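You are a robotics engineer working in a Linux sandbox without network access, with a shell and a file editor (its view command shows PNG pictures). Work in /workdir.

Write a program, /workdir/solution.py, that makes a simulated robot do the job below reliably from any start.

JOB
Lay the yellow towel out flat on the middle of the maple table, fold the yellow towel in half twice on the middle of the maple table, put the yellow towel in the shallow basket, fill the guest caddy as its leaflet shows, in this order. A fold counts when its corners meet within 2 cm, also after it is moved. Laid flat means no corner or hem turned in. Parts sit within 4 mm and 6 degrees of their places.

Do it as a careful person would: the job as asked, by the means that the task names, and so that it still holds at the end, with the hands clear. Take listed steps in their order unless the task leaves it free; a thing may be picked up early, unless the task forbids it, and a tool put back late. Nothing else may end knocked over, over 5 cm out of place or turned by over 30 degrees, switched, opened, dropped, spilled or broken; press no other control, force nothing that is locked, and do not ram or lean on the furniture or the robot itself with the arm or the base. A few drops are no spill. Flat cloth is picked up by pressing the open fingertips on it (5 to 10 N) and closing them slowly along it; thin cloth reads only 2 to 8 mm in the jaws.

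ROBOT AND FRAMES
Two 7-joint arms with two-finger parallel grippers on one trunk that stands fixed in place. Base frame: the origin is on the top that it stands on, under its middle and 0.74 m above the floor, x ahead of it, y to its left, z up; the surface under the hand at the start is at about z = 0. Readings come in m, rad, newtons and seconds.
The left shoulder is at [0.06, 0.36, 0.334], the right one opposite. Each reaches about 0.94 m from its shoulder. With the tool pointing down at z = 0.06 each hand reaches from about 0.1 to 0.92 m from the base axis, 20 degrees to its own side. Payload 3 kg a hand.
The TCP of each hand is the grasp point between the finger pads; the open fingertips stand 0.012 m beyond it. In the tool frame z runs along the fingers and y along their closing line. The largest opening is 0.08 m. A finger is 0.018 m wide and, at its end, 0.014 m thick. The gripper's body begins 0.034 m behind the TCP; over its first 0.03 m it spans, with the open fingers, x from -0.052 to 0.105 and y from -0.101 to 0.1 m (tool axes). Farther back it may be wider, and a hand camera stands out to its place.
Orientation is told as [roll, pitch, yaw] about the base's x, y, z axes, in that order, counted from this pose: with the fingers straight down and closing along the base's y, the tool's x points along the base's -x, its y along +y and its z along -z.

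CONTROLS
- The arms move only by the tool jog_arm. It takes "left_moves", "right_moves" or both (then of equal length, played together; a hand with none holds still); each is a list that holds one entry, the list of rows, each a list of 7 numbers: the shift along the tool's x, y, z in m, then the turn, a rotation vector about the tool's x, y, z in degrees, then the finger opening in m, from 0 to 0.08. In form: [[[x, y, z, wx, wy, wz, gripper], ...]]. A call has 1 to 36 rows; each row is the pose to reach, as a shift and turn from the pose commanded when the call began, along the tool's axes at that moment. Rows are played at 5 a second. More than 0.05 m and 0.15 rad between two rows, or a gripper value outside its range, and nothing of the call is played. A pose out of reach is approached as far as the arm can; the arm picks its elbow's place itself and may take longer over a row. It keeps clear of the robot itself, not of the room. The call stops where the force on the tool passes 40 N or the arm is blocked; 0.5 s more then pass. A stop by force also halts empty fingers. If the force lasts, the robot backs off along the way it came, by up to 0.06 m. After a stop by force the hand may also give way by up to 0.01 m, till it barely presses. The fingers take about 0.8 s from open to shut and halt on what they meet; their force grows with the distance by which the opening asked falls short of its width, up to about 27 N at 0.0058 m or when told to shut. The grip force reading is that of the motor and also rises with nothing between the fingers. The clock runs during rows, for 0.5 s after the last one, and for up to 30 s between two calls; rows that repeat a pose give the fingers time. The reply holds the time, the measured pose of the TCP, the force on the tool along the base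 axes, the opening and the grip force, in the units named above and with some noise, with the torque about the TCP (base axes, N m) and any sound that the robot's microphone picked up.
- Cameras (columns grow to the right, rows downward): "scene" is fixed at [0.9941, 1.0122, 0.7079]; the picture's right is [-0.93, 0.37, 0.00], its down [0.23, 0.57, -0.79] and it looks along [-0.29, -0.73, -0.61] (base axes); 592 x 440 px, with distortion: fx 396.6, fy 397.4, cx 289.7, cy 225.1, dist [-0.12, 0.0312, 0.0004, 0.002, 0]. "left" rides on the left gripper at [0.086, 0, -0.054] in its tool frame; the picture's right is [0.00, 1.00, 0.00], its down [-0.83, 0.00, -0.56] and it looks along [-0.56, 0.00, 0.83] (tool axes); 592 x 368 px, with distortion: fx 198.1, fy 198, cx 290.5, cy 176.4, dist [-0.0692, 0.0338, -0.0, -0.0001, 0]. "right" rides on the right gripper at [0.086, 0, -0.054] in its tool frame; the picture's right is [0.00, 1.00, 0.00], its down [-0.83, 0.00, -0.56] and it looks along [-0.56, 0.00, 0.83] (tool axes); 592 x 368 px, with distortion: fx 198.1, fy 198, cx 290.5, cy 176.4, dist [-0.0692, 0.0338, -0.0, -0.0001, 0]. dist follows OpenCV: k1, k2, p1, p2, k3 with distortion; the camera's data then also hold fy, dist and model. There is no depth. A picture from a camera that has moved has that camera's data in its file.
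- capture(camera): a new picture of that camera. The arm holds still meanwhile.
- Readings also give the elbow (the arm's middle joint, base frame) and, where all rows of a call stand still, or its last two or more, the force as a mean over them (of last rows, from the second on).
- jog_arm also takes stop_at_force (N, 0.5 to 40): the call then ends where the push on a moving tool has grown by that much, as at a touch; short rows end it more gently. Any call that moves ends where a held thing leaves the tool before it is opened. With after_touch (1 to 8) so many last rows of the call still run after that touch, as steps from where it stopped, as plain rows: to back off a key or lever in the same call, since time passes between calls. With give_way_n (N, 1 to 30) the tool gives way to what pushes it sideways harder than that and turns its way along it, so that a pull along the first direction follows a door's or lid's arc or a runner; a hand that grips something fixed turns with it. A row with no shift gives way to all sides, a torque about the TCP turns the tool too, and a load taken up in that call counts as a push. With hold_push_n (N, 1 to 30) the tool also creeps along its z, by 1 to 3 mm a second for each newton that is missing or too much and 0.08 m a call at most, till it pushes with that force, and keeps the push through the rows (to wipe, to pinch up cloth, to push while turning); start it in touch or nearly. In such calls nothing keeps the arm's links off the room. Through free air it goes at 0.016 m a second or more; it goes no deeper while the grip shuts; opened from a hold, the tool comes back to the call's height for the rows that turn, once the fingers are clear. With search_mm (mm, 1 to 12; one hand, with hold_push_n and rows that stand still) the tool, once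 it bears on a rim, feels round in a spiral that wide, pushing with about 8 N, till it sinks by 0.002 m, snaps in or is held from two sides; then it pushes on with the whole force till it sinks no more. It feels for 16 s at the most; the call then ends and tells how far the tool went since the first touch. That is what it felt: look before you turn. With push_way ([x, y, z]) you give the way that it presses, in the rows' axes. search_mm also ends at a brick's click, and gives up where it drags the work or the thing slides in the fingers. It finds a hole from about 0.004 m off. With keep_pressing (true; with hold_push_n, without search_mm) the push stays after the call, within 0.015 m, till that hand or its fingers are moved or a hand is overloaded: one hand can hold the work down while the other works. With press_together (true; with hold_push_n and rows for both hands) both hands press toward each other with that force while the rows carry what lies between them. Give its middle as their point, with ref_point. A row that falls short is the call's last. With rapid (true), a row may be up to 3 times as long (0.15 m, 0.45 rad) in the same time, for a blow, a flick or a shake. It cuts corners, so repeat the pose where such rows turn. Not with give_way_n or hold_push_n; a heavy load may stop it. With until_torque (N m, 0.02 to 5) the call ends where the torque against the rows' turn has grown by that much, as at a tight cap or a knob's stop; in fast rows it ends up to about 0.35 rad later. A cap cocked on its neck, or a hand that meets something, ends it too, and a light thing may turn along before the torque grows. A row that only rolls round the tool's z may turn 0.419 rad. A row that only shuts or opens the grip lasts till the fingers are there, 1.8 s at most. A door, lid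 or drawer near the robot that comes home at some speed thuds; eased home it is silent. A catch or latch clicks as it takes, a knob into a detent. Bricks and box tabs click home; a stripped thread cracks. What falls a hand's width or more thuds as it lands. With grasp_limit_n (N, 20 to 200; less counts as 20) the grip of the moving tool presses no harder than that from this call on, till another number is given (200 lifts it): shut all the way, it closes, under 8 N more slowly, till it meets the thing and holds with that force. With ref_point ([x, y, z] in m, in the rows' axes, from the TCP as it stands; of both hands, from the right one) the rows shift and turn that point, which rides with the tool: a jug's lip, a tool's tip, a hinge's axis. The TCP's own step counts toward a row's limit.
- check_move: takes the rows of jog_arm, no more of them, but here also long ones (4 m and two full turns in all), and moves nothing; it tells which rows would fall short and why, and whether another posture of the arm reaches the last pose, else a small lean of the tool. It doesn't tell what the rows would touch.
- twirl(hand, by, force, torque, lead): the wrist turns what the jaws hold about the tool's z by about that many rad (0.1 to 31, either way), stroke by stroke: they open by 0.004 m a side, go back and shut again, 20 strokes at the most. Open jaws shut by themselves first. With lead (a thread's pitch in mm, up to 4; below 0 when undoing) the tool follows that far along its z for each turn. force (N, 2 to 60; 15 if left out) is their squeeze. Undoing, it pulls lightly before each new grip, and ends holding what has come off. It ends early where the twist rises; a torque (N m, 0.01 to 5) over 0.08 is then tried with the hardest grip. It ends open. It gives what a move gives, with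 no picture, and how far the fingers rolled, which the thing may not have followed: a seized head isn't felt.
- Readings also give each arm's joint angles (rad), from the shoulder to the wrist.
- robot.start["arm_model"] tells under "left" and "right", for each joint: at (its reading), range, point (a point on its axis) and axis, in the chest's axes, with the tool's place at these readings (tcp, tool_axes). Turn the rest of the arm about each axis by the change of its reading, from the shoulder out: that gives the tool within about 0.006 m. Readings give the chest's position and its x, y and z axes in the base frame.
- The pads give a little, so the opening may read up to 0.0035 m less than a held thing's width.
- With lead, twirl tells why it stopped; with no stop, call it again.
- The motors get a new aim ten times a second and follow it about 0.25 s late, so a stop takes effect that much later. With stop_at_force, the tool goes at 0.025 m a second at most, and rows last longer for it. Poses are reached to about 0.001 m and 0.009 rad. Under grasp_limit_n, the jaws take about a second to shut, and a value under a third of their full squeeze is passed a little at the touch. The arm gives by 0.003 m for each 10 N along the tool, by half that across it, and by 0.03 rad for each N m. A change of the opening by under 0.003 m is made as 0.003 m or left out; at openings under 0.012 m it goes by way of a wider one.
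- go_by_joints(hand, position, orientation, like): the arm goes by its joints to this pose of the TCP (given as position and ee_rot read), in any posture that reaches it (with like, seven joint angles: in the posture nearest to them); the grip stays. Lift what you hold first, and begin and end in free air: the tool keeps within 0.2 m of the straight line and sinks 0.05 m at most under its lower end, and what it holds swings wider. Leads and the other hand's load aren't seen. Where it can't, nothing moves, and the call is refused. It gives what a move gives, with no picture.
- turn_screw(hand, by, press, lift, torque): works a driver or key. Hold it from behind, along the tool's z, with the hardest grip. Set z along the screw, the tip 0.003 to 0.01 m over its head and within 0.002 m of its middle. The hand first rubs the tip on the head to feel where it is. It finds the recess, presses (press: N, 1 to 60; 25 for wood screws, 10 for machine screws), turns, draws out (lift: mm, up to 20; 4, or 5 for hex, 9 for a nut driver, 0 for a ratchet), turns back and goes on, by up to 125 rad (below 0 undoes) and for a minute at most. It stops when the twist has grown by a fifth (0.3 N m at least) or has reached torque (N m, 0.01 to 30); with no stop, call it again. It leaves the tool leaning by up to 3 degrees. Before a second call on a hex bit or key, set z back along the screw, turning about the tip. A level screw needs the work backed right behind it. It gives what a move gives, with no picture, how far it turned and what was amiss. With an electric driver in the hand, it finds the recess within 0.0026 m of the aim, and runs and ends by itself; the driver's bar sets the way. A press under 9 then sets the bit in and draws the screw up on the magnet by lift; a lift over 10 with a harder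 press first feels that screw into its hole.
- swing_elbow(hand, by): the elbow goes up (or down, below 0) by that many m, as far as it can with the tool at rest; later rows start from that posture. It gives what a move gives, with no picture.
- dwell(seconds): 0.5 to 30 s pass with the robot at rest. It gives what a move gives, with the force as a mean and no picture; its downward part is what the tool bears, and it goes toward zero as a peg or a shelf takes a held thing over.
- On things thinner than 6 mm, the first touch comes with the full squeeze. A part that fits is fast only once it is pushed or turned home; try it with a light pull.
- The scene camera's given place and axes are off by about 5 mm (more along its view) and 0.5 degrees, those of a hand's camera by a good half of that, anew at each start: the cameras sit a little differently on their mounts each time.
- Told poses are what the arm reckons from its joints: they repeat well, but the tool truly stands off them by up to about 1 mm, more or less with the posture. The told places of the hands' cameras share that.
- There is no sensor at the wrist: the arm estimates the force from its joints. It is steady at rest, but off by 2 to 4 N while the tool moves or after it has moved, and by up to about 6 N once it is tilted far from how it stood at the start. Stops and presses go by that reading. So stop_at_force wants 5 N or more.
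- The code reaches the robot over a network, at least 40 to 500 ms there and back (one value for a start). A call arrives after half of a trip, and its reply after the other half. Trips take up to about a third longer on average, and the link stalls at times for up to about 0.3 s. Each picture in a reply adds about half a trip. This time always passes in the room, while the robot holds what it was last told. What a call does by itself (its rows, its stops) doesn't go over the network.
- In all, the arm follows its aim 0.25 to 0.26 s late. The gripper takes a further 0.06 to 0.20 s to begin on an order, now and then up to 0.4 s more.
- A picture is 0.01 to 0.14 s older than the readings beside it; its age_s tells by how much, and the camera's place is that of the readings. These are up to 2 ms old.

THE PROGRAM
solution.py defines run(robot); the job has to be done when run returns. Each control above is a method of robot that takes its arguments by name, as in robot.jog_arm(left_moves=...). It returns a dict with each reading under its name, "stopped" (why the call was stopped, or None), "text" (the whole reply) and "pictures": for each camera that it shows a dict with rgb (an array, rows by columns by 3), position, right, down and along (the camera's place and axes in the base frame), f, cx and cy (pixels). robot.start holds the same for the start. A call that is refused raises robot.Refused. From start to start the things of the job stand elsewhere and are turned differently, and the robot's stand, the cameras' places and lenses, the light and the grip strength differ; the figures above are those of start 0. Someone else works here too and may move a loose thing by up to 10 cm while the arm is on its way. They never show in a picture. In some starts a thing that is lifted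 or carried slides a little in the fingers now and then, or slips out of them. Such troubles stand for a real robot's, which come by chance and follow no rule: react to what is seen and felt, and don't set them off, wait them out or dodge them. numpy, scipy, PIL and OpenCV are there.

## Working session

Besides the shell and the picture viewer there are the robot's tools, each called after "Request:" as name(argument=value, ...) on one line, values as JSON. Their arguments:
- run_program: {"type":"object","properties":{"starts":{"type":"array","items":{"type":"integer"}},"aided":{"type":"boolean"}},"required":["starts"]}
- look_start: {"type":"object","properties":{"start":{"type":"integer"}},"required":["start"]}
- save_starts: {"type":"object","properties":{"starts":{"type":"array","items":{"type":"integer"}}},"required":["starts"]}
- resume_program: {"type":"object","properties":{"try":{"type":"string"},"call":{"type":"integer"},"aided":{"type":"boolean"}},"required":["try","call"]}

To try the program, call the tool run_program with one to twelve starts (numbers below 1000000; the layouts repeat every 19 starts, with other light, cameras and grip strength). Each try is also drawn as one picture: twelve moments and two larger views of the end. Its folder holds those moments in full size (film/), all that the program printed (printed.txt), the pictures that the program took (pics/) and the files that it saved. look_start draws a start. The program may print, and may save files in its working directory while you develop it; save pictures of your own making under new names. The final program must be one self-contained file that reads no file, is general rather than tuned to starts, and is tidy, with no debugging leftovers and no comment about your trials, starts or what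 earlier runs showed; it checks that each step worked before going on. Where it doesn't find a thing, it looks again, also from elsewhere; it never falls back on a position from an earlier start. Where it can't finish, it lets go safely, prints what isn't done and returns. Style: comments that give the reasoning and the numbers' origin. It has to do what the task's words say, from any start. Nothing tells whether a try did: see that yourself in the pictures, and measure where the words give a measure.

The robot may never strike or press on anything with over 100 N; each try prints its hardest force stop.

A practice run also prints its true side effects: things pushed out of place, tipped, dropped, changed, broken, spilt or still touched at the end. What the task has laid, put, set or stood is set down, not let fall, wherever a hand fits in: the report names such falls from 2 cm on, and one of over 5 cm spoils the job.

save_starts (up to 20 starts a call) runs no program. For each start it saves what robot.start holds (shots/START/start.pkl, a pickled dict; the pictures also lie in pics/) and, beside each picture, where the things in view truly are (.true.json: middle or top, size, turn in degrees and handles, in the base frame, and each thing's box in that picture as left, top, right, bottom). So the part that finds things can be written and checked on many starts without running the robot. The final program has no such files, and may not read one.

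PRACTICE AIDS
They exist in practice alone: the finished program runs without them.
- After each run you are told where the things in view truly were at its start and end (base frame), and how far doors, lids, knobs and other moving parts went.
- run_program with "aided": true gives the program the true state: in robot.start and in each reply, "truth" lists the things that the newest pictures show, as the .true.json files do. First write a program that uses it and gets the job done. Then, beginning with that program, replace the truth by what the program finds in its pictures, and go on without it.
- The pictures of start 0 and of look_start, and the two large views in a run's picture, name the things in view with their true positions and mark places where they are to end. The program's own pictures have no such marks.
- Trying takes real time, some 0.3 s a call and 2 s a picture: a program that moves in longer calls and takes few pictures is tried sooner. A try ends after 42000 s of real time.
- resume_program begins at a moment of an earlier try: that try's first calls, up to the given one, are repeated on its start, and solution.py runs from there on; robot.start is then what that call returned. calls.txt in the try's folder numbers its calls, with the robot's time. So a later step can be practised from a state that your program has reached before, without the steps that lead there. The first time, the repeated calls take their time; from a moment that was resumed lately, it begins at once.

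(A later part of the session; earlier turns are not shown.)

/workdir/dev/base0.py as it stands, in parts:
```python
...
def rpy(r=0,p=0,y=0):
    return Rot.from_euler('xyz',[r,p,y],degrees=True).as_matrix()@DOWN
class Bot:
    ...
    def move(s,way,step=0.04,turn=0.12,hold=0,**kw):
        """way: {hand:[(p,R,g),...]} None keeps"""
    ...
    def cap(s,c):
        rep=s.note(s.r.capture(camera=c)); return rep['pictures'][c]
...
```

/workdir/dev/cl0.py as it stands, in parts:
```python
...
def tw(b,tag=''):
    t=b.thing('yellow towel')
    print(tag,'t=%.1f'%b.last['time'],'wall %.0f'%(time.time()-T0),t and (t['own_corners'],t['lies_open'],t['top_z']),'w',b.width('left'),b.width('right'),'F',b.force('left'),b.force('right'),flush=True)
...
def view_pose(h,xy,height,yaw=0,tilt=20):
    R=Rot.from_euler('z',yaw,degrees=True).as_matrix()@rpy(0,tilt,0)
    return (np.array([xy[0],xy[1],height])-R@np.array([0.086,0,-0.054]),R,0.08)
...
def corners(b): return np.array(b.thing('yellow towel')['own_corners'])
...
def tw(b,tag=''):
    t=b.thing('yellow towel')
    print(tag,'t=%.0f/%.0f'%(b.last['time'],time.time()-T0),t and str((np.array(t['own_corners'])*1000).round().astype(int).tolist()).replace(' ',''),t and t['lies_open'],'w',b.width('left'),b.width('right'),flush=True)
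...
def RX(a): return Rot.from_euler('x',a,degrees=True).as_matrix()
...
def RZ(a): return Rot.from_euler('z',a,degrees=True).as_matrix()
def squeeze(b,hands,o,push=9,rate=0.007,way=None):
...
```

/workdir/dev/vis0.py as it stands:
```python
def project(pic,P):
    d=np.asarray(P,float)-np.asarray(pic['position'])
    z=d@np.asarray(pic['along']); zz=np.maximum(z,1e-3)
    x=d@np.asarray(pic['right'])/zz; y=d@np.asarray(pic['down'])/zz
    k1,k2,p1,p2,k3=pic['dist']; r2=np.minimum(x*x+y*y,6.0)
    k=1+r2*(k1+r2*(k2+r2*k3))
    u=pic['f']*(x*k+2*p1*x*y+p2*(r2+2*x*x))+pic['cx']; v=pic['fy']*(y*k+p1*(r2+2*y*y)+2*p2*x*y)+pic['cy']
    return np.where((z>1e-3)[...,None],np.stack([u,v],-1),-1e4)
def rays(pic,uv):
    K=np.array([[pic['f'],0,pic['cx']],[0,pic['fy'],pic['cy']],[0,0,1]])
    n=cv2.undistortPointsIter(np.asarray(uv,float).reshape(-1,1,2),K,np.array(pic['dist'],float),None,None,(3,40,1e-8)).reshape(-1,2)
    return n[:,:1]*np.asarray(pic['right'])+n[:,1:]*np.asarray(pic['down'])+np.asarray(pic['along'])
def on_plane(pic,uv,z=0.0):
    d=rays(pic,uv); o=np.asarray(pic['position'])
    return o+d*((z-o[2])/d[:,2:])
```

```bash
cd /workdir; cat dev/cl0.py
```

```text
SH={'left':np.array([0.06,0.36,0.334]),'right':np.array([0.06,-0.36,0.334])}
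def leaned(h,p,R,limit=0.695):
    p=np.array(p,float); d=p-SH[h]; d[2]=0; d/=np.linalg.norm(d); ax=np.cross(d,[0,0,1])
    for th in range(0,80,2):
        Q=Rot.from_rotvec(ax*np.radians(th)).as_matrix()@R
        z=Q[:,2]; w=p-0.207*z; v=w-SH[h]; u=v-z*(v@z); u/=np.linalg.norm(u)
        if np.linalg.norm(v-0.088*u)<limit: break
    return Q
def W(h,p,yaw=0,g=None): return (np.array(p,float),leaned(h,p,rpy(0,0,yaw)),g)
def tw(b,tag=''):
    t=b.thing('yellow towel')
    print(tag,'t=%.1f'%b.last['time'],'wall %.0f'%(time.time()-T0),t and (t['own_corners'],t['lies_open'],t['top_z']),'w',b.width('left'),b.width('right'),'F',b.force('left'),b.force('right'),flush=True)
def yellow(rgb):
    l=np.log(cv2.GaussianBlur(rgb.astype(np.float32),(0,0),0.8)+8)
    return 2*l[...,1]-l[...,0]-l[...,2]
def towel_map(pic,z=0.004,res=0.002):
    X,Y=np.meshgrid(np.arange(0.2,0.8,res),np.arange(-0.5,0.8,res),indexing='ij')
    uv=project(pic,np.stack([X,Y,X*0+z],-1)).astype(np.float32)
    m=(cv2.remap(yellow(pic['rgb']),uv[...,0],uv[...,1],cv2.INTER_LINEAR)>0.42).astype(np.uint8)
    m=cv2.morphologyEx(m,cv2.MORPH_OPEN,np.ones((2,2)))
    n,lab,st,_=cv2.connectedComponentsWithStats(m)
    m=lab==1+np.argmax(st[1:,4])
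    return np.c_[X[m],Y[m]]
def view_pose(h,xy,height,yaw=0,tilt=20):
    R=Rot.from_euler('z',yaw,degrees=True).as_matrix()@rpy(0,tilt,0)
    return (np.array([xy[0],xy[1],height])-R@np.array([0.086,0,-0.054]),R,0.08)
def pinch(b,spots,opening=0.04,push=7,z0=0.03):
    """spots: {hand:(xy,yaw)}"""
    b.move({h:[W(h,[*xy,0.09],yaw,opening),W(h,[*xy,z0],yaw,opening)] for h,(xy,yaw) in spots.items()})
    b.move({h:[(np.r_[xy,0.019],None,None)] for h,(xy,yaw) in spots.items()},step=0.006)
    print('  before press',[ (b.pos(h),b.force(h)) for h in spots])
    paths={h:[(b.pos(h),b.rot(h),opening)]*5 for h in spots}
    rep=b.play(paths,hold_push_n=push)
    print('  pressed',[ (b.pos(h),b.force(h)) for h in spots],rep['text'][:200].split('time')[0])
    n=8
    paths={h:[(b.pos(h),b.rot(h),opening*(1-(i+1)/n)) for i in range(n)]+[(b.pos(h),b.rot(h),0)]*2 for h in spots}
    b.play(paths,hold_push_n=push)
    print('  closed',[ (b.pos(h),b.force(h),b.width(h)) for h in spots])
def tip_of(pts,d):
    s=pts@d; tip=pts[s>s.max()-0.003].mean(0)
    for _ in range(2):
        near=pts[np.linalg.norm(pts-tip,axis=1)<0.05]; inward=near.mean(0)-tip; inward/=np.linalg.norm(inward)
        s=near@-inward; tip=near[s>s.max()-0.002].mean(0)
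    return tip,inward
def yaw_across(inward,near=0):
    a=np.degrees(np.arctan2(inward[1],inward[0]))
    return (a-near+90)%180-90+near
def ang(v): return np.degrees(np.arctan2(v[1],v[0]))
def unit(v): return np.asarray(v,float)/np.linalg.norm(v)
def yaw_of(R): return ang(np.array([R[1,1],-R[0,1]]))
def near_yaw(a,near,period=180): return (a-near+period/2)%period-period/2+near
def pinch2(b,spots,push=6,zc=0.017):
    """spots: {hand:(xy,yaw,opening)}"""
    b.move({h:[W(h,[*xy,0.08],yaw,o),W(h,[*xy,zc+0.012],yaw,o),W(h,[*xy,zc],yaw,o)] for h,(xy,yaw,o) in spots.items()},turn=0.14)
    n=5
    paths={h:[(b.pos(h),b.rot(h),o)]*3+[(b.pos(h),b.rot(h),o*(1-(i+1)/n)) for i in range(n)] for h,(xy,yaw,o) in spots.items()}
    t=b.last['time']; f=[(b.pos(h),b.force(h)) for h in spots]
    b.play(paths,hold_push_n=push)
    print('  closed %.1fs'%(b.last['time']-t),f,[ (b.pos(h),b.force(h),b.width(h)) for h in spots])
def both(b,pts,yaws,**kw):
    return b.move({h:[W(h,p[i],yaws[i]) for p in pts] for i,h in enumerate(('left','right'))},turn=0.14,**kw)
def corners(b): return np.array(b.thing('yellow towel')['own_corners'])
def inward_at(pts,c,r=0.04):
    near=pts[np.linalg.norm(pts-c[:2],axis=1)<r]; return unit(near.mean(0)-c[:2]),len(near)*4e-6/(np.pi*r*r)
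def taut(b,x,yc,z,yaws,d0,d1):
    both(b,[([x,yc+d0/2,z],[x,yc-d0/2,z])],yaws)
    t=b.last['time']
    rep=both(b,[([x,yc+d1/2,z],[x,yc-d1/2,z])],yaws,step=0.01,stop_at_force=5)
    d=np.linalg.norm(b.pos('left')-b.pos('right'))
    print('taut',d,'%.1fs'%(b.last['time']-t),b.force('left'),b.force('right'),b.width('left'),b.width('right'))
    return d
def lay(b,yc,d,xe,sgn,yaws,L=0.26,drag=0.06,ze=0.025):
    P=lambda x,z:([x,yc+d/2,z],[x,yc-d/2,z])
    x0=xe-sgn*(L+drag)
    both(b,[P(x0,L+0.04),P(x0+sgn*0.03,L),P(xe-sgn*0.03,ze+0.015),P(xe,ze)],yaws,step=0.03,hold=0)
def release(b,hands,g=0.04,d=(0,0,0.08)):
    b.move({h:[(None,None,g),(None,None,g),(b.pos(h)+np.array(d),None,g)] for h in hands},step=0.025)
def top_look(b,xc,yc,tag):
    b.move({'left':[view_pose('left',[xc,yc+0.1],0.36)],'right':[view_pose('right',[xc,yc-0.14],0.36)]},turn=0.14,step=0.045)
    p=b.cap('left'); b.cap('right'); tw(b,tag); return p
def try_pinch(b,h,tip,inw,yaw,variants):
    for inset,o,push in variants:
        pinch2(b,{h:(tip[:2]+inset*inw,yaw,o)},push=push); b.cap(h); tw(b,'pinch %s'%((inset,o,push),))
        if b.width(h)>0.0012: return True
        b.go(h,b.pos(h)+[0,0,0.04])
    return False
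from scipy import ndimage
def towel_mask(rgb):
    y=yellow(rgb); base=np.median(y[:220][(y[:220]>-0.15)&(y[:220]<0.35)])
    lab,n=ndimage.label(y>base+0.33)
    if n==0: return None
    cnt=np.bincount(lab[y>base+0.5],minlength=n+1); cnt[0]=0
    if cnt.max()<40: return None
    return ndimage.binary_fill_holes(lab==cnt.argmax())
def outline(pic,z=0.005,step=0.002):
    m=towel_mask(pic['rgb'])
    big=cv2.resize(cv2.GaussianBlur(m.astype(np.float32),(0,0),0.7),None,fx=3,fy=3,interpolation=cv2.INTER_LINEAR)>0.5
    c=max(cv2.findContours(big.astype(np.uint8),cv2.RETR_EXTERNAL,cv2.CHAIN_APPROX_NONE)[0],key=len)[:,0]
    d=rays(pic,(c-1)/3.0); d[:,2]=np.minimum(d[:,2],-0.15); o=np.asarray(pic['position'])
    P=(o+d*((z-o[2])/d[:,2:]))[:,:2]
    P=ndimage.gaussian_filter1d(P,2,axis=0,mode='wrap')
    if cv2.contourArea(P.astype(np.float32),True)<0: P=P[::-1]
    P=np.r_[P,P[:1]]; s=np.r_[0,np.cumsum(np.linalg.norm(np.diff(P,axis=0),axis=1))]
    t=np.arange(0,s[-1],step)
    return np.c_[np.interp(t,s,P[:,0]),np.interp(t,s,P[:,1])]
def tips(P):
    """convex points of the outline: (xy, inward, angle, crookedness)"""
    def opening(k):
        a=np.roll(P,k,0)-P; c=np.roll(P,-k,0)-P
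        return np.degrees(np.arctan2(c[:,0]*a[:,1]-c[:,1]*a[:,0],(a*c).sum(1)))%360
    o=(opening(6)+opening(12))/2; out=[]
    for i in np.nonzero((o==ndimage.minimum_filter1d(o,15,mode='wrap'))&(o<140))[0]:
        side=[P[(i+s*np.arange(3,21))%len(P)] for s in(-1,1)]
        d=[unit(q[-4:].mean(0)-q[:4].mean(0)) for q in side]
        crook=max(np.abs((q-q.mean(0))@[-e[1],e[0]]).max() for q,e in zip(side,d))
        out.append((P[i],unit(d[0]+d[1]),np.degrees(np.arccos(d[0]@d[1])),crook))
    return out
def trailing(P,d):
    i=np.argmax(P@d); T=[t for t in tips(P) if t[0]@d>P[i]@d-0.012]
    if T: t=min(T,key=lambda t:abs(t[2]-85)); return t[0],t[1]
    return P[i],unit(P[(i+15)%len(P)]+P[i-15]-2*P[i])
def hang_length(b,h='left'):
    pic=b.cap('right'); m=towel_mask(pic['rgb']); p=b.pos(h)
    v,u=np.nonzero(m); d=rays(pic,np.c_[u,v]); o=np.asarray(pic['position'])
    n=unit(np.r_[(p-o)[:2],0]); Q=o+d*(((p-o)@n)/(d@n))[:,None]
    return p[2]-np.percentile(Q[:,2],0.1)
def side_view(xc,y):
    R=Rot.from_euler('x',50,degrees=True).as_matrix()@rpy(0,25,0)
    return (np.array([xc,y,0.27])-R@np.array([0.086,0,-0.054]),R,0.08)
def trail(b,xc,yc,yaw):
    y0=yc-0.13
    b.move({'left':[W('left',b.pos('left')+[0,0,0.12],yaw),W('left',[xc,y0,0.51],yaw)],'right':[(None,),side_view(xc,y0-0.33)]},step=0.045,turn=0.14,hold=2)
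    L=hang_length(b); tw(b,'hang L=%.3f'%L)
    ye=min(yc+0.22,y0+0.07+L-0.06); ze=max(0.06,L-(ye-y0-0.07))
    b.move({'left':[W('left',[xc,y0,L+0.01],yaw),W('left',[xc,y0+0.04,L-0.015],yaw),W('left',[xc,ye,ze],yaw)],'right':[(None,),(None,),view_pose('right',[xc,yc-0.10],0.28)]},step=0.035,turn=0.14)
    P=outline(b.cap('right')); tip,inw=trailing(P,np.array([0,-1.0])); tw(b,'trail tip %s %s'%(tip,inw))
    return L,tip,inw
def pinch2(b,spots,push=9,zc=0.017):
    rep=b.move({h:[W(h,[*xy,0.08],yaw,o),W(h,[*xy,zc+0.012],yaw,o),W(h,[*xy,zc],yaw,o)] for h,(xy,yaw,o) in spots.items()},turn=0.14)
    if rep['stopped'] or any(np.linalg.norm(b.pos(h)[:2]-spots[h][0])>0.01 for h in spots): raise SystemError('blocked')
    n=int(max(s[2] for s in spots.values())/0.005)
    paths={h:[(b.pos(h),b.rot(h),o)]*3+[(b.pos(h),b.rot(h),o*(1-(i+1)/n)) for i in range(n)] for h,(xy,yaw,o) in spots.items()}
    t=b.last['time']; f=[(b.pos(h)[2],b.force(h)[2]) for h in spots]
    b.play(paths,hold_push_n=push)
    print('  closed %.1fs'%(b.last['time']-t),np.array(f).ravel(),np.array([(b.pos(h)[2],b.force(h)[2],b.width(h)) for h in spots]).ravel())
def side_view(xc,y):
    R=Rot.from_euler('x',55,degrees=True).as_matrix()@rpy(0,25,0)
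    return (np.array([xc,y,0.24])-R@np.array([0.086,0,-0.054]),R,0.08)
def trail(b,xc,yc,yaw):
    y0=yc-0.16
    b.move({'left':[W('left',b.pos('left')+[0,0,0.12],yaw),W('left',[xc-0.03,y0,0.57],yaw)],'right':[(None,),side_view(xc,y0-0.36)]},step=0.048,turn=0.14,hold=1)
    L=hang_length(b); tw(b,'hang L=%.3f'%L)
    b.move({'left':[W('left',[xc-0.03,y0,L+0.035],yaw),W('left',[xc,y0+0.28,L-0.10],yaw),W('left',[xc,y0+0.40,max(0.08,L-0.22)],yaw)],'right':[(None,),(None,),view_pose('right',[xc,yc-0.12],0.28)]},step=0.04,turn=0.14)
    P=outline(b.cap('right')); tip,inw=trailing(P,np.array([0,-1.0])); tw(b,'trail tip %s %s'%(tip,inw))
    return L,tip,inw
def tw(b,tag=''):
    t=b.thing('yellow towel')
    print(tag,'t=%.0f/%.0f'%(b.last['time'],time.time()-T0),t and str((np.array(t['own_corners'])*1000).round().astype(int).tolist()).replace(' ',''),t and t['lies_open'],'w',b.width('left'),b.width('right'),flush=True)
def tips(P):
    """convex points of the outline: (xy, inward, angle, crookedness, sides)"""
    def opening(k):
        a=np.roll(P,k,0)-P; c=np.roll(P,-k,0)-P
        return np.degrees(np.arctan2(c[:,0]*a[:,1]-c[:,1]*a[:,0],(a*c).sum(1)))%360
    o=(opening(6)+opening(12))/2; out=[]
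    for i in np.nonzero((o==ndimage.minimum_filter1d(o,15,mode='wrap'))&(o<140))[0]:
        side=[P[(i+s*np.arange(3,21))%len(P)] for s in(-1,1)]
        d=[unit(q[-4:].mean(0)-q[:4].mean(0)) for q in side]
        crook=max(np.abs((q-q.mean(0))@[-e[1],e[0]]).max() for q,e in zip(side,d))
        out.append((P[i],unit(d[0]+d[1]),np.degrees(np.arccos(d[0]@d[1])),crook,d))
    return out
def pinch3(b,spots,push=8,zc=0.018,rate=0.005):
    """spots: {hand:(xy,yaw,opening)}"""
    rep=b.move({h:[W(h,[*xy,0.06],yaw,o),W(h,[*xy,zc+0.010],yaw,o),W(h,[*xy,zc],yaw,o)] for h,(xy,yaw,o) in spots.items()},turn=0.14)
    if rep['stopped'] or any(np.linalg.norm(b.pos(h)[:2]-spots[h][0])>0.01 for h in spots): raise SystemError('blocked')
    n=int(max(s[2] for s in spots.values())/rate)
    paths={h:[(b.pos(h),b.rot(h),o)]*3+[(b.pos(h),b.rot(h),o*(1-(i+1)/n)) for i in range(n)] for h,(xy,yaw,o) in spots.items()}
    t=b.last['time']; f=[(b.pos(h)[2],b.force(h)[2]) for h in spots]
    b.play(paths,hold_push_n=push)
    print('  closed %.1fs'%(b.last['time']-t),np.array(f).ravel(),np.array([(b.pos(h)[2],b.force(h)[2],b.width(h)) for h in spots]).ravel())
def unpinch(b,hands,g=0.05,up=0.07):
    b.move({h:[(None,None,g),(b.pos(h)+[0,0,up],None,g)] for h in hands},step=0.035)
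_tw=tw
def tw(b,tag=''):
    b.cap('scene'); _tw(b,tag)
def run(robot):
    global T0; T0=time.time()
    try: run2(robot)
    except SystemError as e: print(e)
def RX(a): return Rot.from_euler('x',a,degrees=True).as_matrix()
def RY(a): return Rot.from_euler('y',a,degrees=True).as_matrix()
def RZ(a): return Rot.from_euler('z',a,degrees=True).as_matrix()
def squeeze(b,hands,o,push=9,rate=0.007,way=None):
    kw=dict(hold_push_n=push)
    if way is not None: kw['push_way']=[float(v) for v in way]
    t=b.last['time']; first=3
    for k in range(5):
        n=max(1,int(o/rate))
        rep=b.play({h:[(b.pos(h),b.rot(h),o)]*first+[(b.pos(h),b.rot(h),o*(1-(i+1)/n)) for i in range(n)] for h in hands},**kw)
        if not rep['stopped']: break
        o=max(b.width(h) for h in hands); first=0
    print('  closed %.1fs'%(b.last['time']-t),np.array([(b.pos(h)[2],b.force(h)[2],b.width(h)) for h in hands]).ravel())
def seq(ps): return {h:[p[h] for p in ps] for h in('left','right')}
def side(x,yl,yr,z,g=0.0,pitch=0,lean=5):
    return {'right':(np.array([x,yr,z]),RY(pitch)@rpy(0,-lean,90),g),'left':(np.array([x,yl,z]),RY(pitch)@rpy(0,-lean,-90),g)}
def look(b,tag):
    b.move({'right':[W('right',[0.5,-0.05,0.3],45)],'left':[view_pose('left',[0.53,0.24],0.22,-90)]},turn=0.14); b.cap('left'); tw(b,tag)
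```

```bash
cd /workdir; for f in e5 e7 e8 e17 e18 e24 e14; do echo "#### $f"; cat dev/$f.py; done
```

```text
#### e5
def run(robot):
    global T0; T0=time.time()
    try: run2(robot)
    except SystemError as e: print(e)
def run2(robot):
    b=Bot(robot); V=[(0.028,0.045,9),(0.035,0.055,10)]
    yc=b.thing('middle of the maple table')['top'][1]-0.015; xc=0.56
    b.move({'left':[view_pose('left',[0.53,yc],0.27)],'right':[W('right',[0.5,yc-0.38,0.3],0,0.08)]},step=0.045,turn=0.14)
    P=outline(b.cap('left'),0.015); T=tips(P)
    tip,inw,_,_=min(T,key=lambda t:abs(t[2]-85)+4000*t[3])
    y0=near_yaw(ang(inw),0)
    if not try_pinch(b,'left',tip,inw,y0,[(0.018,0.055,7),(0.03,0.06,8)]): return
    L,tip,inw=trail(b,xc,yc,np.clip(y0,-60,60))
    b.move({'left':[([xc,yc+0.17,0.08],None,None),(None,None,0.05),(None,None,0.05),([xc,yc+0.12,0.17],None,0.05)],'right':[W('right',[0.5,yc-0.42,0.3]),(None,),(None,),(None,)]},step=0.045,turn=0.14)
    y0=near_yaw(ang(inw),30)
    if not try_pinch(b,'left',tip,inw,y0,V): return
    offL=y0-ang(inw)
    L,tip,inw=trail(b,xc,yc,np.clip(y0,-60,60))
    if L<0.40: return
    y1=near_yaw(ang(inw),-30)
    if not try_pinch(b,'right',tip,inw,y1,V): return
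    yaws=(near_yaw(-90+offL,-30),near_yaw(90+y1-ang(inw),30))
    b.move({'left':[(b.pos('left')+[0,0,0.05],None,None)],'right':[(b.pos('right')+[0,0,0.12],None,None)]})
    d=taut(b,0.45,yc,0.30,yaws,0.39,0.47)-0.03; b.cap('scene'); tw(b,'W')
    P2=lambda x,z:([x,yc+d/2,z],[x,yc-d/2,z])
    both(b,[P2(0.42,0.26),P2(0.52,0.18),P2(0.63,0.09),P2(0.67,0.05)],yaws,step=0.035)
    release(b,('right',))
    b.move({'right':[view_pose('right',[0.56,yc-0.08],0.30)]},turn=0.14)
    P=outline(b.cap('right')); tw(b,'W seen'); T=tips(P)
    c=corners(b); A=int(np.argmin(np.linalg.norm(c-b.pos('left'),axis=1))); D={0:1,1:0,2:3,3:2}[A]
    tip,inw,_,_=min(T,key=lambda t:np.linalg.norm(t[0]-c[D,:2])); print('D',c[D],tip)
    if np.linalg.norm(tip-c[D,:2])>0.03 or np.linalg.norm(tip-b.pos('left')[:2])<0.25: return
    y1=near_yaw(ang(inw),0); offR=y1-ang(inw)
    if not try_pinch(b,'right',tip,inw,y1,V): return
    yaws=(near_yaw(-135+offL,0),near_yaw(135+offR,0))
    b.move({'left':[(b.pos('left')+[0,0,0.1],None,None)],'right':[(b.pos('right')+[0,0,0.1],None,None)]})
    d=taut(b,0.45,yc,0.33,yaws,0.31,0.39); b.cap('scene'); tw(b,'taut')
    lay(b,yc,d-0.012,0.69,1,yaws); tw(b,'lay'); release(b,('left','right'),d=(0.03,0,0.08))
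    top_look(b,0.57,yc,'flat?')
#### e7
def run(robot):
    global T0; T0=time.time()
    try: run2(robot)
    except SystemError as e: print(e)
def shake(b,d,n=2):
    paths={h:[] for h in('left','right')}
    for h in paths:
        p,R=b.pos(h),b.rot(h)
        for k in range(n): paths[h]+=[(p+d,R,0),(p+d,R,0),(p,R,0),(p,R,0)]
    b.play(paths,rapid=True)
def run2(robot):
    b=Bot(robot); yc=0.265
    if b.last['time']>90:
        b.move({'left':[(b.pos('left')+[0.06,-0.01,0.05],None,None)],'right':[(b.pos('right')+[0.06,0.01,0.05],None,None)]})
        shake(b,np.array([0,0,0.12])); b.cap('scene'); tw(b,'shake z')
        shake(b,np.array([0.12,0,0])); b.cap('scene'); tw(b,'shake x')
        d=0.378; yaws=(-45,90)
    else:
        release(b,('left',))
        b.move({'left':[view_pose('left',[0.54,yc+0.05],0.30)]},turn=0.14)
        P=outline(b.cap('left')); tw(b,'W seen'); T=tips(P)
        c=corners(b); D=3
        tip,inw,_,_,sd=min(T,key=lambda t:np.linalg.norm(t[0]-c[D,:2])); print('D',c[D],tip,sd)
        sd.sort(key=lambda d:-d@(b.pos('right')[:2]-tip)); ul,us=sd
        y1=near_yaw(ang(us),-45); print(y1)
        pinch3(b,{'left':(tip+0.030*ul+0.016*us,y1,0.046)}); b.cap('left'); tw(b,'pinch')
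        yaws=(0,45)
        b.move({'left':[(b.pos('left')+[0,0,0.1],None,None)],'right':[(b.pos('right')+[0,0,0.1],None,None)]}); b.cap('left'); tw(b,'lift')
        d=taut(b,0.45,yc,0.33,yaws,0.31,0.39); b.cap('scene'); b.cap('right'); b.cap('left'); tw(b,'taut')
    lay(b,yc,d-0.012,0.67,1,yaws); b.cap('right'); b.cap('left');tw(b,'lay'); release(b,('left','right'),g=0.05,d=(0.0,0,0.08))
    top_look(b,0.57,yc,'flat?')
#### e8
def run(robot):
    global T0; T0=time.time()
    try: run2(robot)
    except SystemError as e: print(e)
def unpinch(b,hands,g=0.05,up=0.07):
    b.move({h:[(None,None,g),(b.pos(h)+[0,0,up],None,g)] for h in hands},step=0.035)
def run2(robot):
    b=Bot(robot); yc=0.265
    c=corners(b)[:,:2]; L,R=c[0],c[1]; ul=unit(L-R); us=np.array([ul[1],-ul[0]])
    yaw=near_yaw(ang(us),0)
    pinch3(b,{'left':(L-0.030*ul+0.015*us,yaw,0.046),'right':(R+0.030*ul+0.015*us,yaw,0.046)},rate=0.009); b.cap('left'); b.cap('right'); tw(b,'pinch')
    b.move({h:[(b.pos(h)+[0.02,0,0.08],None,None)] for h in('left','right')})
    P=lambda x,z,d=0.335:([x,yc+d/2,z],[x,yc-d/2,z])
    both(b,[P(0.60,0.24),P(0.72,0.33),P(0.75,0.31)],(0,0),hold=3); b.cap('scene'); tw(b,'hang')
    both(b,[P(0.72,0.27),P(0.48,0.045),P(0.45,0.022)],(0,0),step=0.03); b.cap('left'); b.cap('right'); tw(b,'lay')
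    unpinch(b,('left','right')); top_look(b,0.54,yc,'flat?')
    c=corners(b)[:,:2]; L=(c[0]+c[3])/2; R=(c[1]+c[2])/2; ul=unit(L-R)
    pinch3(b,{'left':(L-0.018*ul,near_yaw(ang(ul),90),0.05),'right':(R+0.018*ul,near_yaw(ang(ul),-90),0.05)},rate=0.009); b.cap('left'); b.cap('right'); tw(b,'pinch mid')
    b.move({h:[(b.pos(h)+[0,0,0.17],None,None)] for h in('left','right')},hold=2); b.cap('scene');  b.cap('left'); tw(b,'hang mid')
    d=np.linalg.norm(b.pos('left')-b.pos('right'))
    both(b,[P(0.44,0.17,d),P(0.47,0.135,d),P(0.61,0.04,d),P(0.63,0.026,d)],(90,-90),step=0.025); b.cap('left'); b.cap('right'); tw(b,'lay mid')
    unpinch(b,('left','right')); top_look(b,0.54,yc,'fold1?')
#### e17
def pair(x,y,z,d,lean,roll=0,g=0.0):
    return {'right':(np.array([x-d/2,y,z]),RX(roll)@rpy(0,-lean,0),g),'left':(np.array([x+d/2,y,z]),RX(roll)@rpy(0,-lean,180),g)}
def seq(ps): return {h:[p[h] for p in ps] for h in('left','right')}
def side(x,yl,yr,z,g=0.0,pitch=0):
    return {'right':(np.array([x,yr,z]),RY(pitch)@rpy(0,0,90),g),'left':(np.array([x,yl,z]),RY(pitch)@rpy(0,0,-90),g)}
def run2(robot):
    b=Bot(robot); tw(b); c=corners(b)[:,:2]; x,y=c.mean(0); d=0.236; lean=10
    b.move({'left':[([0.66,0.42,0.24],rpy(0,0,-90),0.05),([0.69,y+0.03,0.12],rpy(0,-lean,180),0.05)],'right':[([0.45,0.1,0.24],rpy(0,0,0),0.05),([0.44,y-0.03,0.12],rpy(0,-lean,0),0.05)]},turn=0.14)
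    b.move(seq([pair(x,y,z,d,lean,g=0.05) for z in(0.06,0.028,0.018)]),turn=0.14)
    if b.pos('left')[2]>0.04: return
    squeeze(b,('left','right'),0.05,push=8,way=b.rot('right').T@[0,0,-1.0]); tw(b,'pinch')
    x-=0.02
    b.move(seq([pair(x,y,0.10,d,lean),pair(x,y-0.03,0.225,d,lean)]),hold=1); tw(b,'hang')
    L=0.210; y0=0.05
    b.move(seq([pair(x,y0,0.235,d,lean)]),hold=2); tw(b,'hang')
    b.move(seq([pair(x,y0+h,z,d,lean,r) for h,z,r in [(0,L+0.006,0),(0.09,L-0.008,0),(0.15,L-0.035,0),(0.27,0.05,8),(0.29,0.028,10)]]),step=0.03); tw(b,'lay1')
    unpinch(b,('left','right'))
    b.move({'right':[([0.42,0.2,0.2],None,None),W('right',[0.5,-0.05,0.3],45)],'left':[([0.66,0.36,0.2],None,None),view_pose('left',[0.55,0.24],0.26,-90)]},turn=0.14); b.cap('left'); tw(b,'fold1?')
#### e18
def seq(ps): return {h:[p[h] for p in ps] for h in('left','right')}
def side(x,yl,yr,z,g=0.0,pitch=0,lean=5):
    return {'right':(np.array([x,yr,z]),RY(pitch)@rpy(0,-lean,90),g),'left':(np.array([x,yl,z]),RY(pitch)@rpy(0,-lean,-90),g)}
def look(b,tag):
    b.move({'right':[W('right',[0.5,-0.05,0.3],45)],'left':[view_pose('left',[0.53,0.24],0.22,-90)]},turn=0.14); b.cap('left'); tw(b,tag)
def run2(robot):
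    b=Bot(robot); tw(b); c=corners(b)[:,:2]; x=c[:,0].mean(); yr=c[:,1].max()+0.018; yl=c[:,1].mean()+0.208-0.022; o=0.056
    b.move(seq([side(x,yl+0.03,yr-0.05,0.15,o)]+[side(x,yl,yr,z,o) for z in(0.06,0.033,0.023)]),turn=0.14)
    if b.pos('left')[2]>0.04: return
    squeeze(b,('left','right'),o,push=9); b.cap('left'); b.cap('right'); tw(b,'pinch')
    L=0.139
    b.move(seq([side(x,yl,yr,0.16)]),hold=1); b.cap('left'); b.cap('right'); tw(b,'hang')
    x0=0.68
    b.move(seq([side(x0,yl,yr,0.16)]),hold=2); tw(b,'hang')
    b.move(seq([side(x0-h,yl,yr,z,0,r) for h,z,r in [(0,L+0.006,0),(0.08,L-0.006,-8),(0.13,L-0.026,-15),(0.22,0.05,-22),(0.24,0.036,-22)]]),step=0.025); b.cap('left'); b.cap('right'); tw(b,'lay2')
    unpinch(b,('left','right')); look(b,'fold2?')
#### e24
def run2(robot):
    b=Bot(robot); yl=b.pos('left')[1]-0.01; yr=b.pos('right')[1]-0.01; ln=10
    prof=[(0.745,0.155,25),(0.745,0.07,25),(0.70,0.04,20),(0.64,0.032,15),(0.53,0.032,10)]
    b.move(seq([side(0.58,yl,yr,0.16,0,-10,ln),side(0.745,yl,yr,0.16,0,-25,ln)]),hold=2,turn=0.14); tw(b,'hang')
    b.move(seq([side(x,yl,yr,z,0,-r,ln) for x,z,r in prof[:3]]),step=0.025,turn=0.14); tw(b,'edge'); print(b.last['right_elbow'])
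    b.move(seq([side(x,yl,yr,z,0,-r,ln) for x,z,r in prof[3:]]),step=0.025,turn=0.14); b.cap('right'); b.cap('left'); tw(b,'lay2')
    b.move(seq([side(0.53,yl,yr,0.034,0.045,-10),side(0.52,yl,yr,0.10,0.045,0)]),turn=0.14); b.cap('right'); look(b,'fold2?')
    c=corners(b)[:,:2]; x=c[:,0].mean()-0.066; y=c[:,1].mean()+0.208-0.026; R=RX(-8)@rpy(0,0,0)
    b.move({'left':[([x,y,0.07],R,0.07),([x,y,0.035],R,0.07),([x,y,0.028],R,0.07)]},turn=0.14); b.cap('left')
    squeeze(b,('left',),0.07); b.cap('left'); tw(b,'pinch')
    b.move({'left':[([x,y+0.04,0.085],None,None),([0.49,0.58,0.085],None,None)]},step=0.025); b.cap('left'); tw(b,'rim')
    b.move({'left':[([0.49,0.66,0.085],None,None),([0.49,0.71,0.06],None,None),([0.49,0.715,0.04],None,None)]},step=0.02); tw(b,'in')
    b.move({'left':[([0.49,0.70,0.04],None,0.045),([0.49,0.70,0.11],None,0.045),view_pose('left',[0.50,0.63],0.22)]},turn=0.14); b.cap('left'); tw(b,'end')
#### e14
def run2(robot):
    b=Bot(robot)
    b.move({'left':[view_pose('left',[0.52,0.34],0.22)],'right':[W('right',[0.5,-0.25,0.3])]},turn=0.14); P=outline(b.cap('left'),0.02); tw(b)
    yc=P[np.abs(P[:,0]-0.51)<0.02,1].max(); x=0.51; print(yc)
    R=RX(-8)@rpy(0,0,0); y=yc-0.026
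    b.move({'left':[([x,y,0.07],R,0.07),([x,y,0.035],R,0.07),([x,y,0.026],R,0.07)]},turn=0.14); b.cap('left')
    squeeze(b,('left',),0.07); b.cap('left'); tw(b,'pinch')
    b.move({'left':[([x,y+0.04,0.085],None,None),([x,0.58,0.085],None,None)]},step=0.02); b.cap('left'); tw(b,'rim')
    b.move({'left':[([x,0.66,0.085],None,None)]},step=0.02); tw(b,'rim2')
    b.move({'left':[([x,0.71,0.06],None,None),([x,0.715,0.04],None,None)]},step=0.02); b.cap('left'); tw(b,'in')
    b.move({'left':[([x,0.70,0.04],None,0.045),([x,0.70,0.11],None,0.045),view_pose('left',[0.52,0.63],0.22)]},turn=0.14); b.cap('left'); tw(b,'end')
```

View /workdir/start0/pics/000_scene.png

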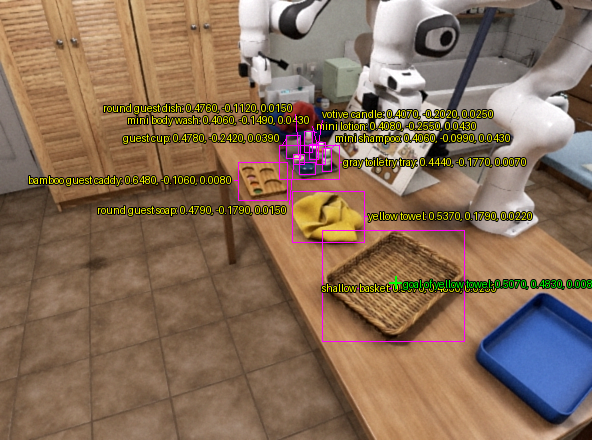

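```bash
cd /workdir; ls v | tail -50; cat dev/util.py dev/ortho2.py dev/layouts.py; cat shots/0/pics/000_scene.true.json | head -150
```

```text
a.png
b.png
lefts.png
scenes0.png
scenes1.png
scenes2.png
import json,cv2,numpy as np,glob,os,pickle
exec(open('/workdir/dev/vis0.py').read())
def load(path):
    p=json.load(open(path[:-4]+'.json')); p['rgb']=cv2.imread(path)[...,::-1].copy()
    for k in('position','right','down','along'): p[k]=np.array(p[k])
    return p
def truth(s):
    seen={}
    for c in ['scene','left','right']:
        for t in json.load(open(f'/workdir/shots/{s}/pics/000_{c}.true.json'))['things']: seen[t['name']]=t
    return seen
def grid(ims,cols):
    h=max(i.shape[0] for i in ims); w=max(i.shape[1] for i in ims)
    ims=[cv2.copyMakeBorder(i,0,h-i.shape[0],0,w-i.shape[1],0) for i in ims]
    while len(ims)%cols: ims.append(ims[0]*0)
    return np.vstack([np.hstack(ims[i:i+cols]) for i in range(0,len(ims),cols)])
from util import *
tiles=[]
for s in range(19):
    p=load(f'/workdir/shots/{s}/pics/000_scene.png'); T=truth(s); y0=T['middle of the maple table']['top'][1]
    S=300
    X,Y=np.meshgrid(np.arange(-0.1,0.8,1/S),np.arange(y0-0.55,y0+0.8,1/S),indexing='ij')
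    uv=project(p,np.stack([X,Y,X*0+0.02],-1)).astype(np.float32)
    im=cv2.remap(p['rgb'][...,::-1].copy(),uv[...,0],uv[...,1],cv2.INTER_LINEAR)
    im=(255*(im/255.)**0.75).astype(np.uint8)
    P=lambda x,y:(int((y-y0+0.55)*S),int((x+0.1)*S))
    for n,t in T.items():
        if n in('shallow basket','gray toiletry tray','bamboo guest caddy','guest caddy leaflet'):
            b=cv2.boxPoints(((t['centre'][0],t['centre'][1]),tuple(t['size'][:2]),t['yaw']))
            cv2.polylines(im,[np.array([P(*q) for q in b])],True,(0,0,200))
    for y in(-.36,.36): cv2.circle(im,P(0.06,y),27,(0,0,0)); cv2.circle(im,P(0.06,y),240,(255,255,255))
    cv2.putText(im,str(s),(3,15),0,.6,(255,255,255),2); tiles.append(im)
cv2.imwrite('/workdir/v/a.png',grid(tiles,4))
import json,cv2,numpy as np
tiles=[]
for s in range(19):
    seen={}
    for c in ['scene','left','right']:
        for t in json.load(open(f'shots/{s}/pics/000_{c}.true.json'))['things']: seen[t['name']]=t
    S=300; im=np.full((270,450,3),255,np.uint8)
    P=lambda x,y:(int((y+0.65)*S),int((x+0.1)*S))
    cv2.line(im,P(0.74,-1),P(0.74,1),(0,0,0))
    for y in(-.36,.36): cv2.circle(im,P(0.06,y),30,(0,0,0)); cv2.circle(im,P(0.06,y),240,(200,200,200))
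    ext={}
    for n,t in seen.items():
        if n in('shallow basket','gray toiletry tray','bamboo guest caddy','guest caddy leaflet','small wash tub'):
            b=cv2.boxPoints(((t['centre'][0],t['centre'][1]),tuple(t['size'][:2]),t['yaw']+(90 if n=='shallow basket' else 0)*0))
            if n=='shallow basket': b=cv2.boxPoints(((t['centre'][0],t['centre'][1]),tuple(t['size'][:2]),t['yaw']))
            ext[n]=b
            cv2.polylines(im,[np.array([P(*p) for p in b])],True,(0,0,200))
    y0=seen['middle of the maple table']['top'][1]
    lo=max(ext['gray toiletry tray'][:,1].max(),ext['bamboo guest caddy'][:,1].max()); hi=ext['shallow basket'][:,1].min()
    cv2.rectangle(im,P(0.31,(lo+hi)/2-.14),P(0.71,(lo+hi)/2+.14),(0,200,200),1)
    cv2.putText(im,f'{s} w={hi-lo:.3f}',(3,15),0,0.5,0)
    lf=ext.get('guest caddy leaflet')
    print(s,y0,'lane %.3f %.3f w %.3f'%(lo,hi,hi-lo),'leaflet xmax,ymax',None if lf is None else lf.max(0).round(3))
    tiles.append(im)
tiles.append(tiles[0]*0)
cv2.imwrite('v/a.png',np.vstack([np.hstack(tiles[i:i+4]) for i in range(0,20,4)]))
{"time_s": 0.0, "things": [{"name": "yellow towel", "centre": [0.537, 0.179, 0.022], "corners": [[0.505, 0.301, 0.01], [0.46, 0.123, 0.025], [0.605, 0.088, 0.01], [0.629, 0.239, 0.005]], "top_z": 0.071, "own_corners": [[0.521, 0.118, 0.003], [0.447, 0.237, 0.004], [0.51, 0.242, 0.041], [0.593, 0.085, 0.003]], "lies_open": 0.29, "box": [292, 191, 364, 242]}, {"name": "middle of the maple table", "top": [0.46, 0.18, 0.0], "size": [1.0, 0.56], "yaw": 90.0}, {"name": "towel basket", "top": [0.507, 0.483, 0.008], "size": [0.2, 0.27], "yaw": 110.0}, {"name": "bamboo guest caddy", "centre": [0.648, -0.106, 0.008], "size": [0.2, 0.124, 0.015], "yaw": -94.0, "tilt": 0, "foot_top_z": [0.0, 0.015], "box": [238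, 162, 287, 200]}, {"name": "mini shampoo", "centre": [0.406, -0.099, 0.043], "size": [0.03, 0.03, 0.078], "yaw": 91.0, "tilt": 0, "foot_top_z": [0.004, 0.082], "box": [322, 148, 331, 171]}, {"name": "mini lotion", "centre": [0.408, -0.255, 0.043], "size": [0.03, 0.03, 0.078], "yaw": 91.0, "tilt": 0, "foot_top_z": [0.004, 0.082], "box": [304, 131, 312, 152]}, {"name": "mini body wash", "centre": [0.406, -0.149, 0.043], "size": [0.03, 0.03, 0.078], "yaw": 91.0, "tilt": 0, "foot_top_z": [0.004, 0.082], "box": [316, 142, 325, 164]}, {"name": "votive candle", "centre": [0.407, -0.202, 0.025], "size": [0.042, 0.042, 0.042], "yaw": 91.0, "tilt": 0, "foot_top_z": [0.004, 0.046], "box": [309, 144, 318, 159]}, {"name": "round guest dish", "centre": [0.476, -0.112, 0.015], "size": [0.056, 0.056, 0.022], "yaw": 91.0, "tilt": 0, "foot_top_z": [0.004, 0.026], "box": [299, 162, 315, 174]}, {"name": "guest cup", "centre": [0.478, -0.242, 0.039], "size": [0.05, 0.05, 0.07], "yaw": 91.0, "tilt": 0, "foot_top_z": [0.004, 0.074], "box": [286, 135, 300, 158]}, {"name": "round guest soap", "centre": [0.479, -0.179, 0.015], "size": [0.041, 0.041, 0.022], "yaw": 91.0, "tilt": 0, "foot_top_z": [0.004, 0.026], "box": [293, 154, 304, 164]}, {"name": "gray toiletry tray", "centre": [0.444, -0.177, 0.007], "size": [0.22, 0.15, 0.014], "yaw": 91.0, "tilt": 0, "foot_top_z": [0.0, 0.014], "box": [279, 145, 339, 179]}, {"name": "shallow basket", "centre": [0.507, 0.483, 0.023], "size": [0.236, 0.306, 0.046], "yaw": 110.0, "tilt": 0, "foot_top_z": [0.0, 0.046], "box": [322, 230, 464, 341]}]}
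```

```bash
cd /workdir/dev; python3 ortho2.py; cd ..; grep -n "" runs/030_start11/calls.txt | tail -32
```

```text
80:80 185.1 s capture
81:81 185.4 s capture
82:82 187.1 s jog_arm
83:83 187.2 s capture
84:84 187.5 s capture
85:85 187.7 s capture
86:86 190.2 s jog_arm
87:87 190.3 s capture
88:88 192.7 s jog_arm
89:89 192.8 s capture
90:90 195.2 s jog_arm
91:91 195.3 s capture
92:92 195.5 s capture
93:93 195.7 s capture
94:94 198.0 s jog_arm
95:95 198.2 s capture
96:96 200.7 s jog_arm
97:97 200.8 s capture
98:98 201.0 s capture
99:99 204.5 s jog_arm
100:100 204.7 s capture
101:101 209.4 s jog_arm
102:102 209.6 s capture
103:103 209.8 s capture
104:104 213.3 s jog_arm
105:105 213.4 s capture
106:106 213.7 s capture
107:107 216.2 s jog_arm
108:108 216.3 s capture
109:109 218.2 s jog_arm
110:110 218.4 s capture
111:111 218.6 s capture
```

View /workdir/v/a.png

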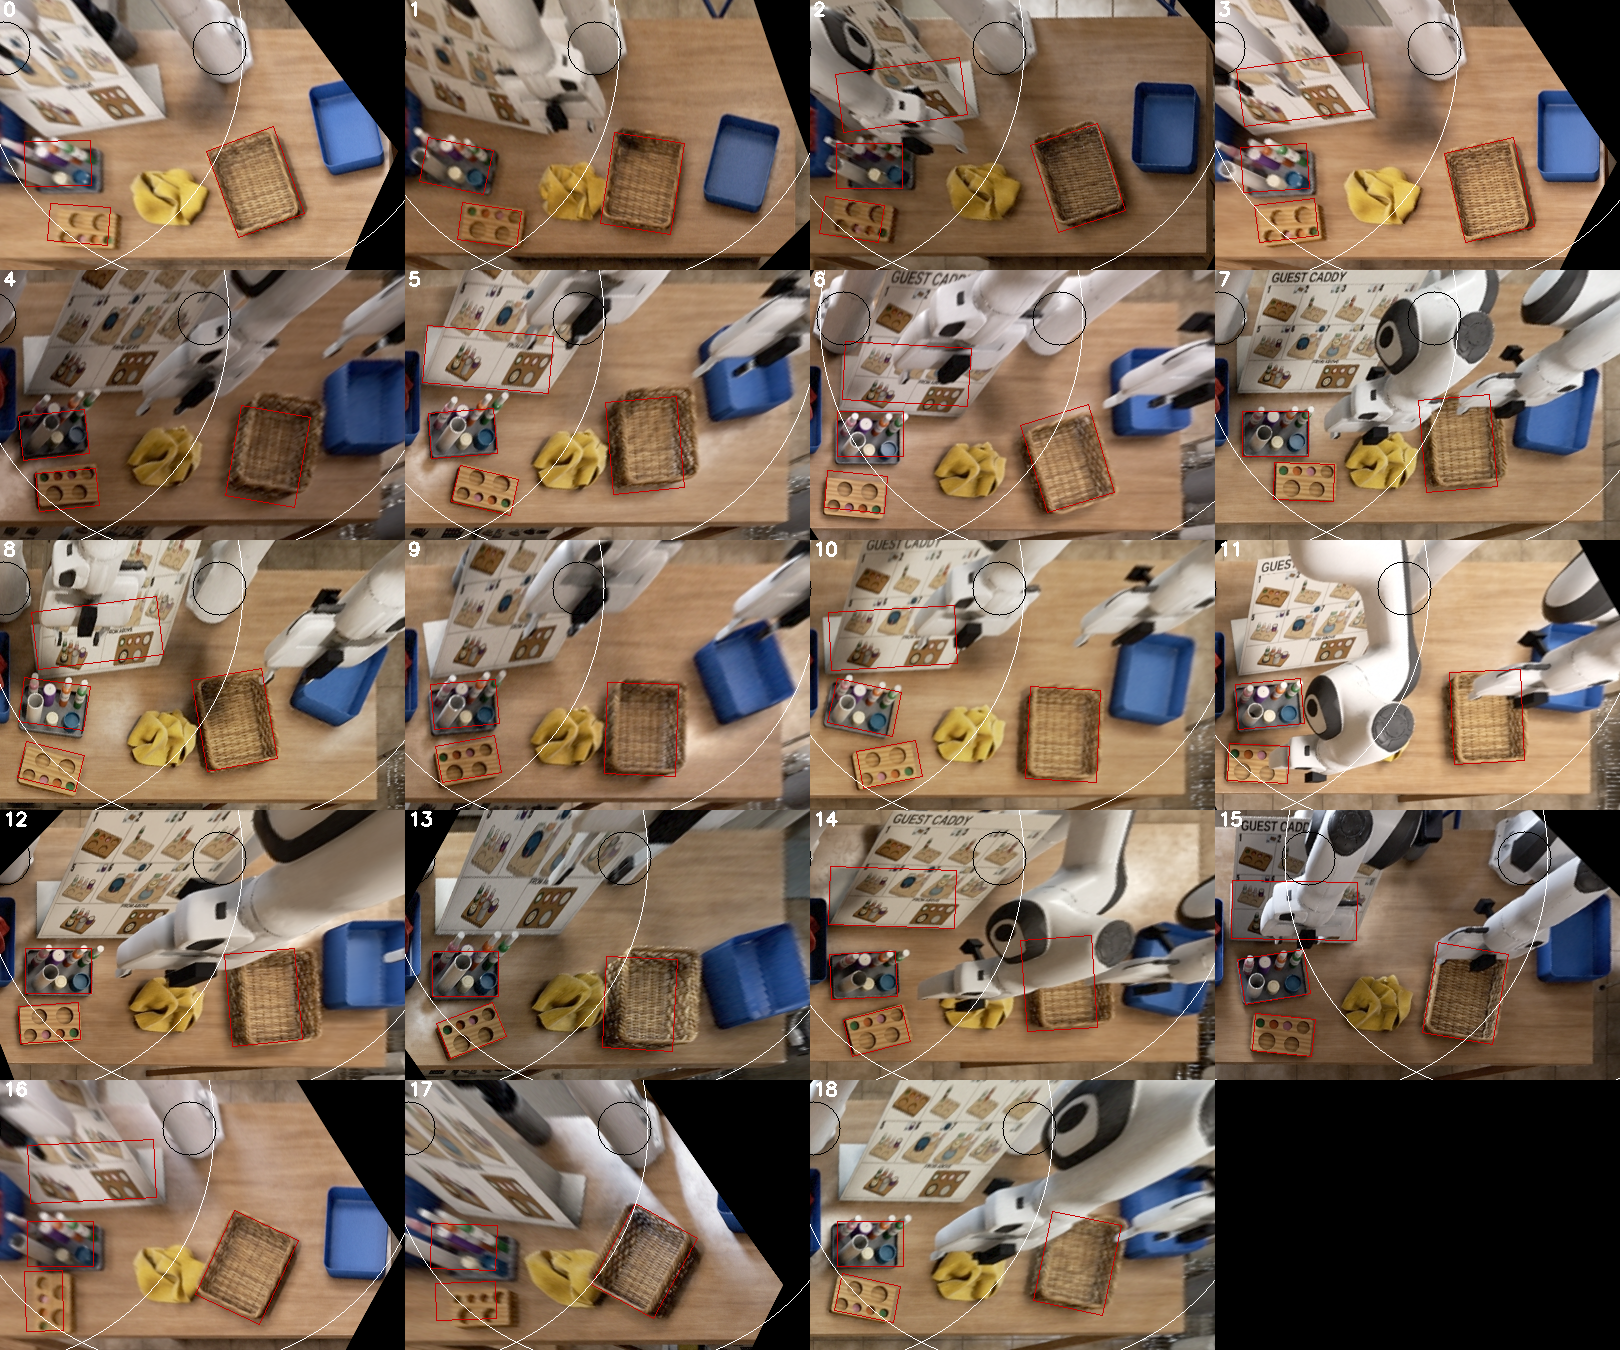

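```bash
cd /workdir; cat > dev/e25.py <<'E'
def run2(robot):
    b=Bot(robot); tw(b); c=corners(b)[:,:2]
    x=c[:,0].mean()-0.136+0.026; y=c[:,1].mean()+0.104
    Q=lambda a,r=-8: RZ(a)@RX(r)@rpy(0,0,0)
    b.move({'left':[([x,y,0.15],Q(0),0.07),([x,y,0.07],Q(90),0.07),([x,y,0.035],Q(90),0.07),([x,y,0.028],Q(90),0.07)]},turn=0.14); b.cap('left')
    squeeze(b,('left',),0.07); b.cap('left'); tw(b,'pinch')
    b.move({'left':[([x,y,0.06],None,None),([x+0.05,y,0.16],None,None)]},step=0.025,hold=1); b.cap('left'); b.cap('right'); tw(b,'hang')
    xb,yb=0.489,0.637
    b.move({'left':[([xb,yb-0.17,0.16],Q(3),None),([xb,yb-0.14,0.135],Q(3),None)]},step=0.03,turn=0.14,hold=1); b.cap('left'); tw(b,'turned')
    b.move({'left':[([xb,yb-0.08,0.11],None,None),([xb,yb-0.01,0.08],None,None)]},step=0.02); b.cap('left'); tw(b,'rim')
    b.move({'left':[([xb,yb+0.05,0.065],None,None),([xb,yb+0.07,0.04],None,None)]},step=0.02); b.cap('left'); tw(b,'in')
    b.move({'left':[([xb,yb+0.06,0.04],None,0.045),([xb,yb+0.06,0.11],None,0.045),view_pose('left',[xb,yb],0.22)]},turn=0.14); b.cap('left'); tw(b,'end')
E
cat dev/base0.py dev/vis0.py dev/cl0.py dev/e25.py > solution.py
```

```text
(no output)
```

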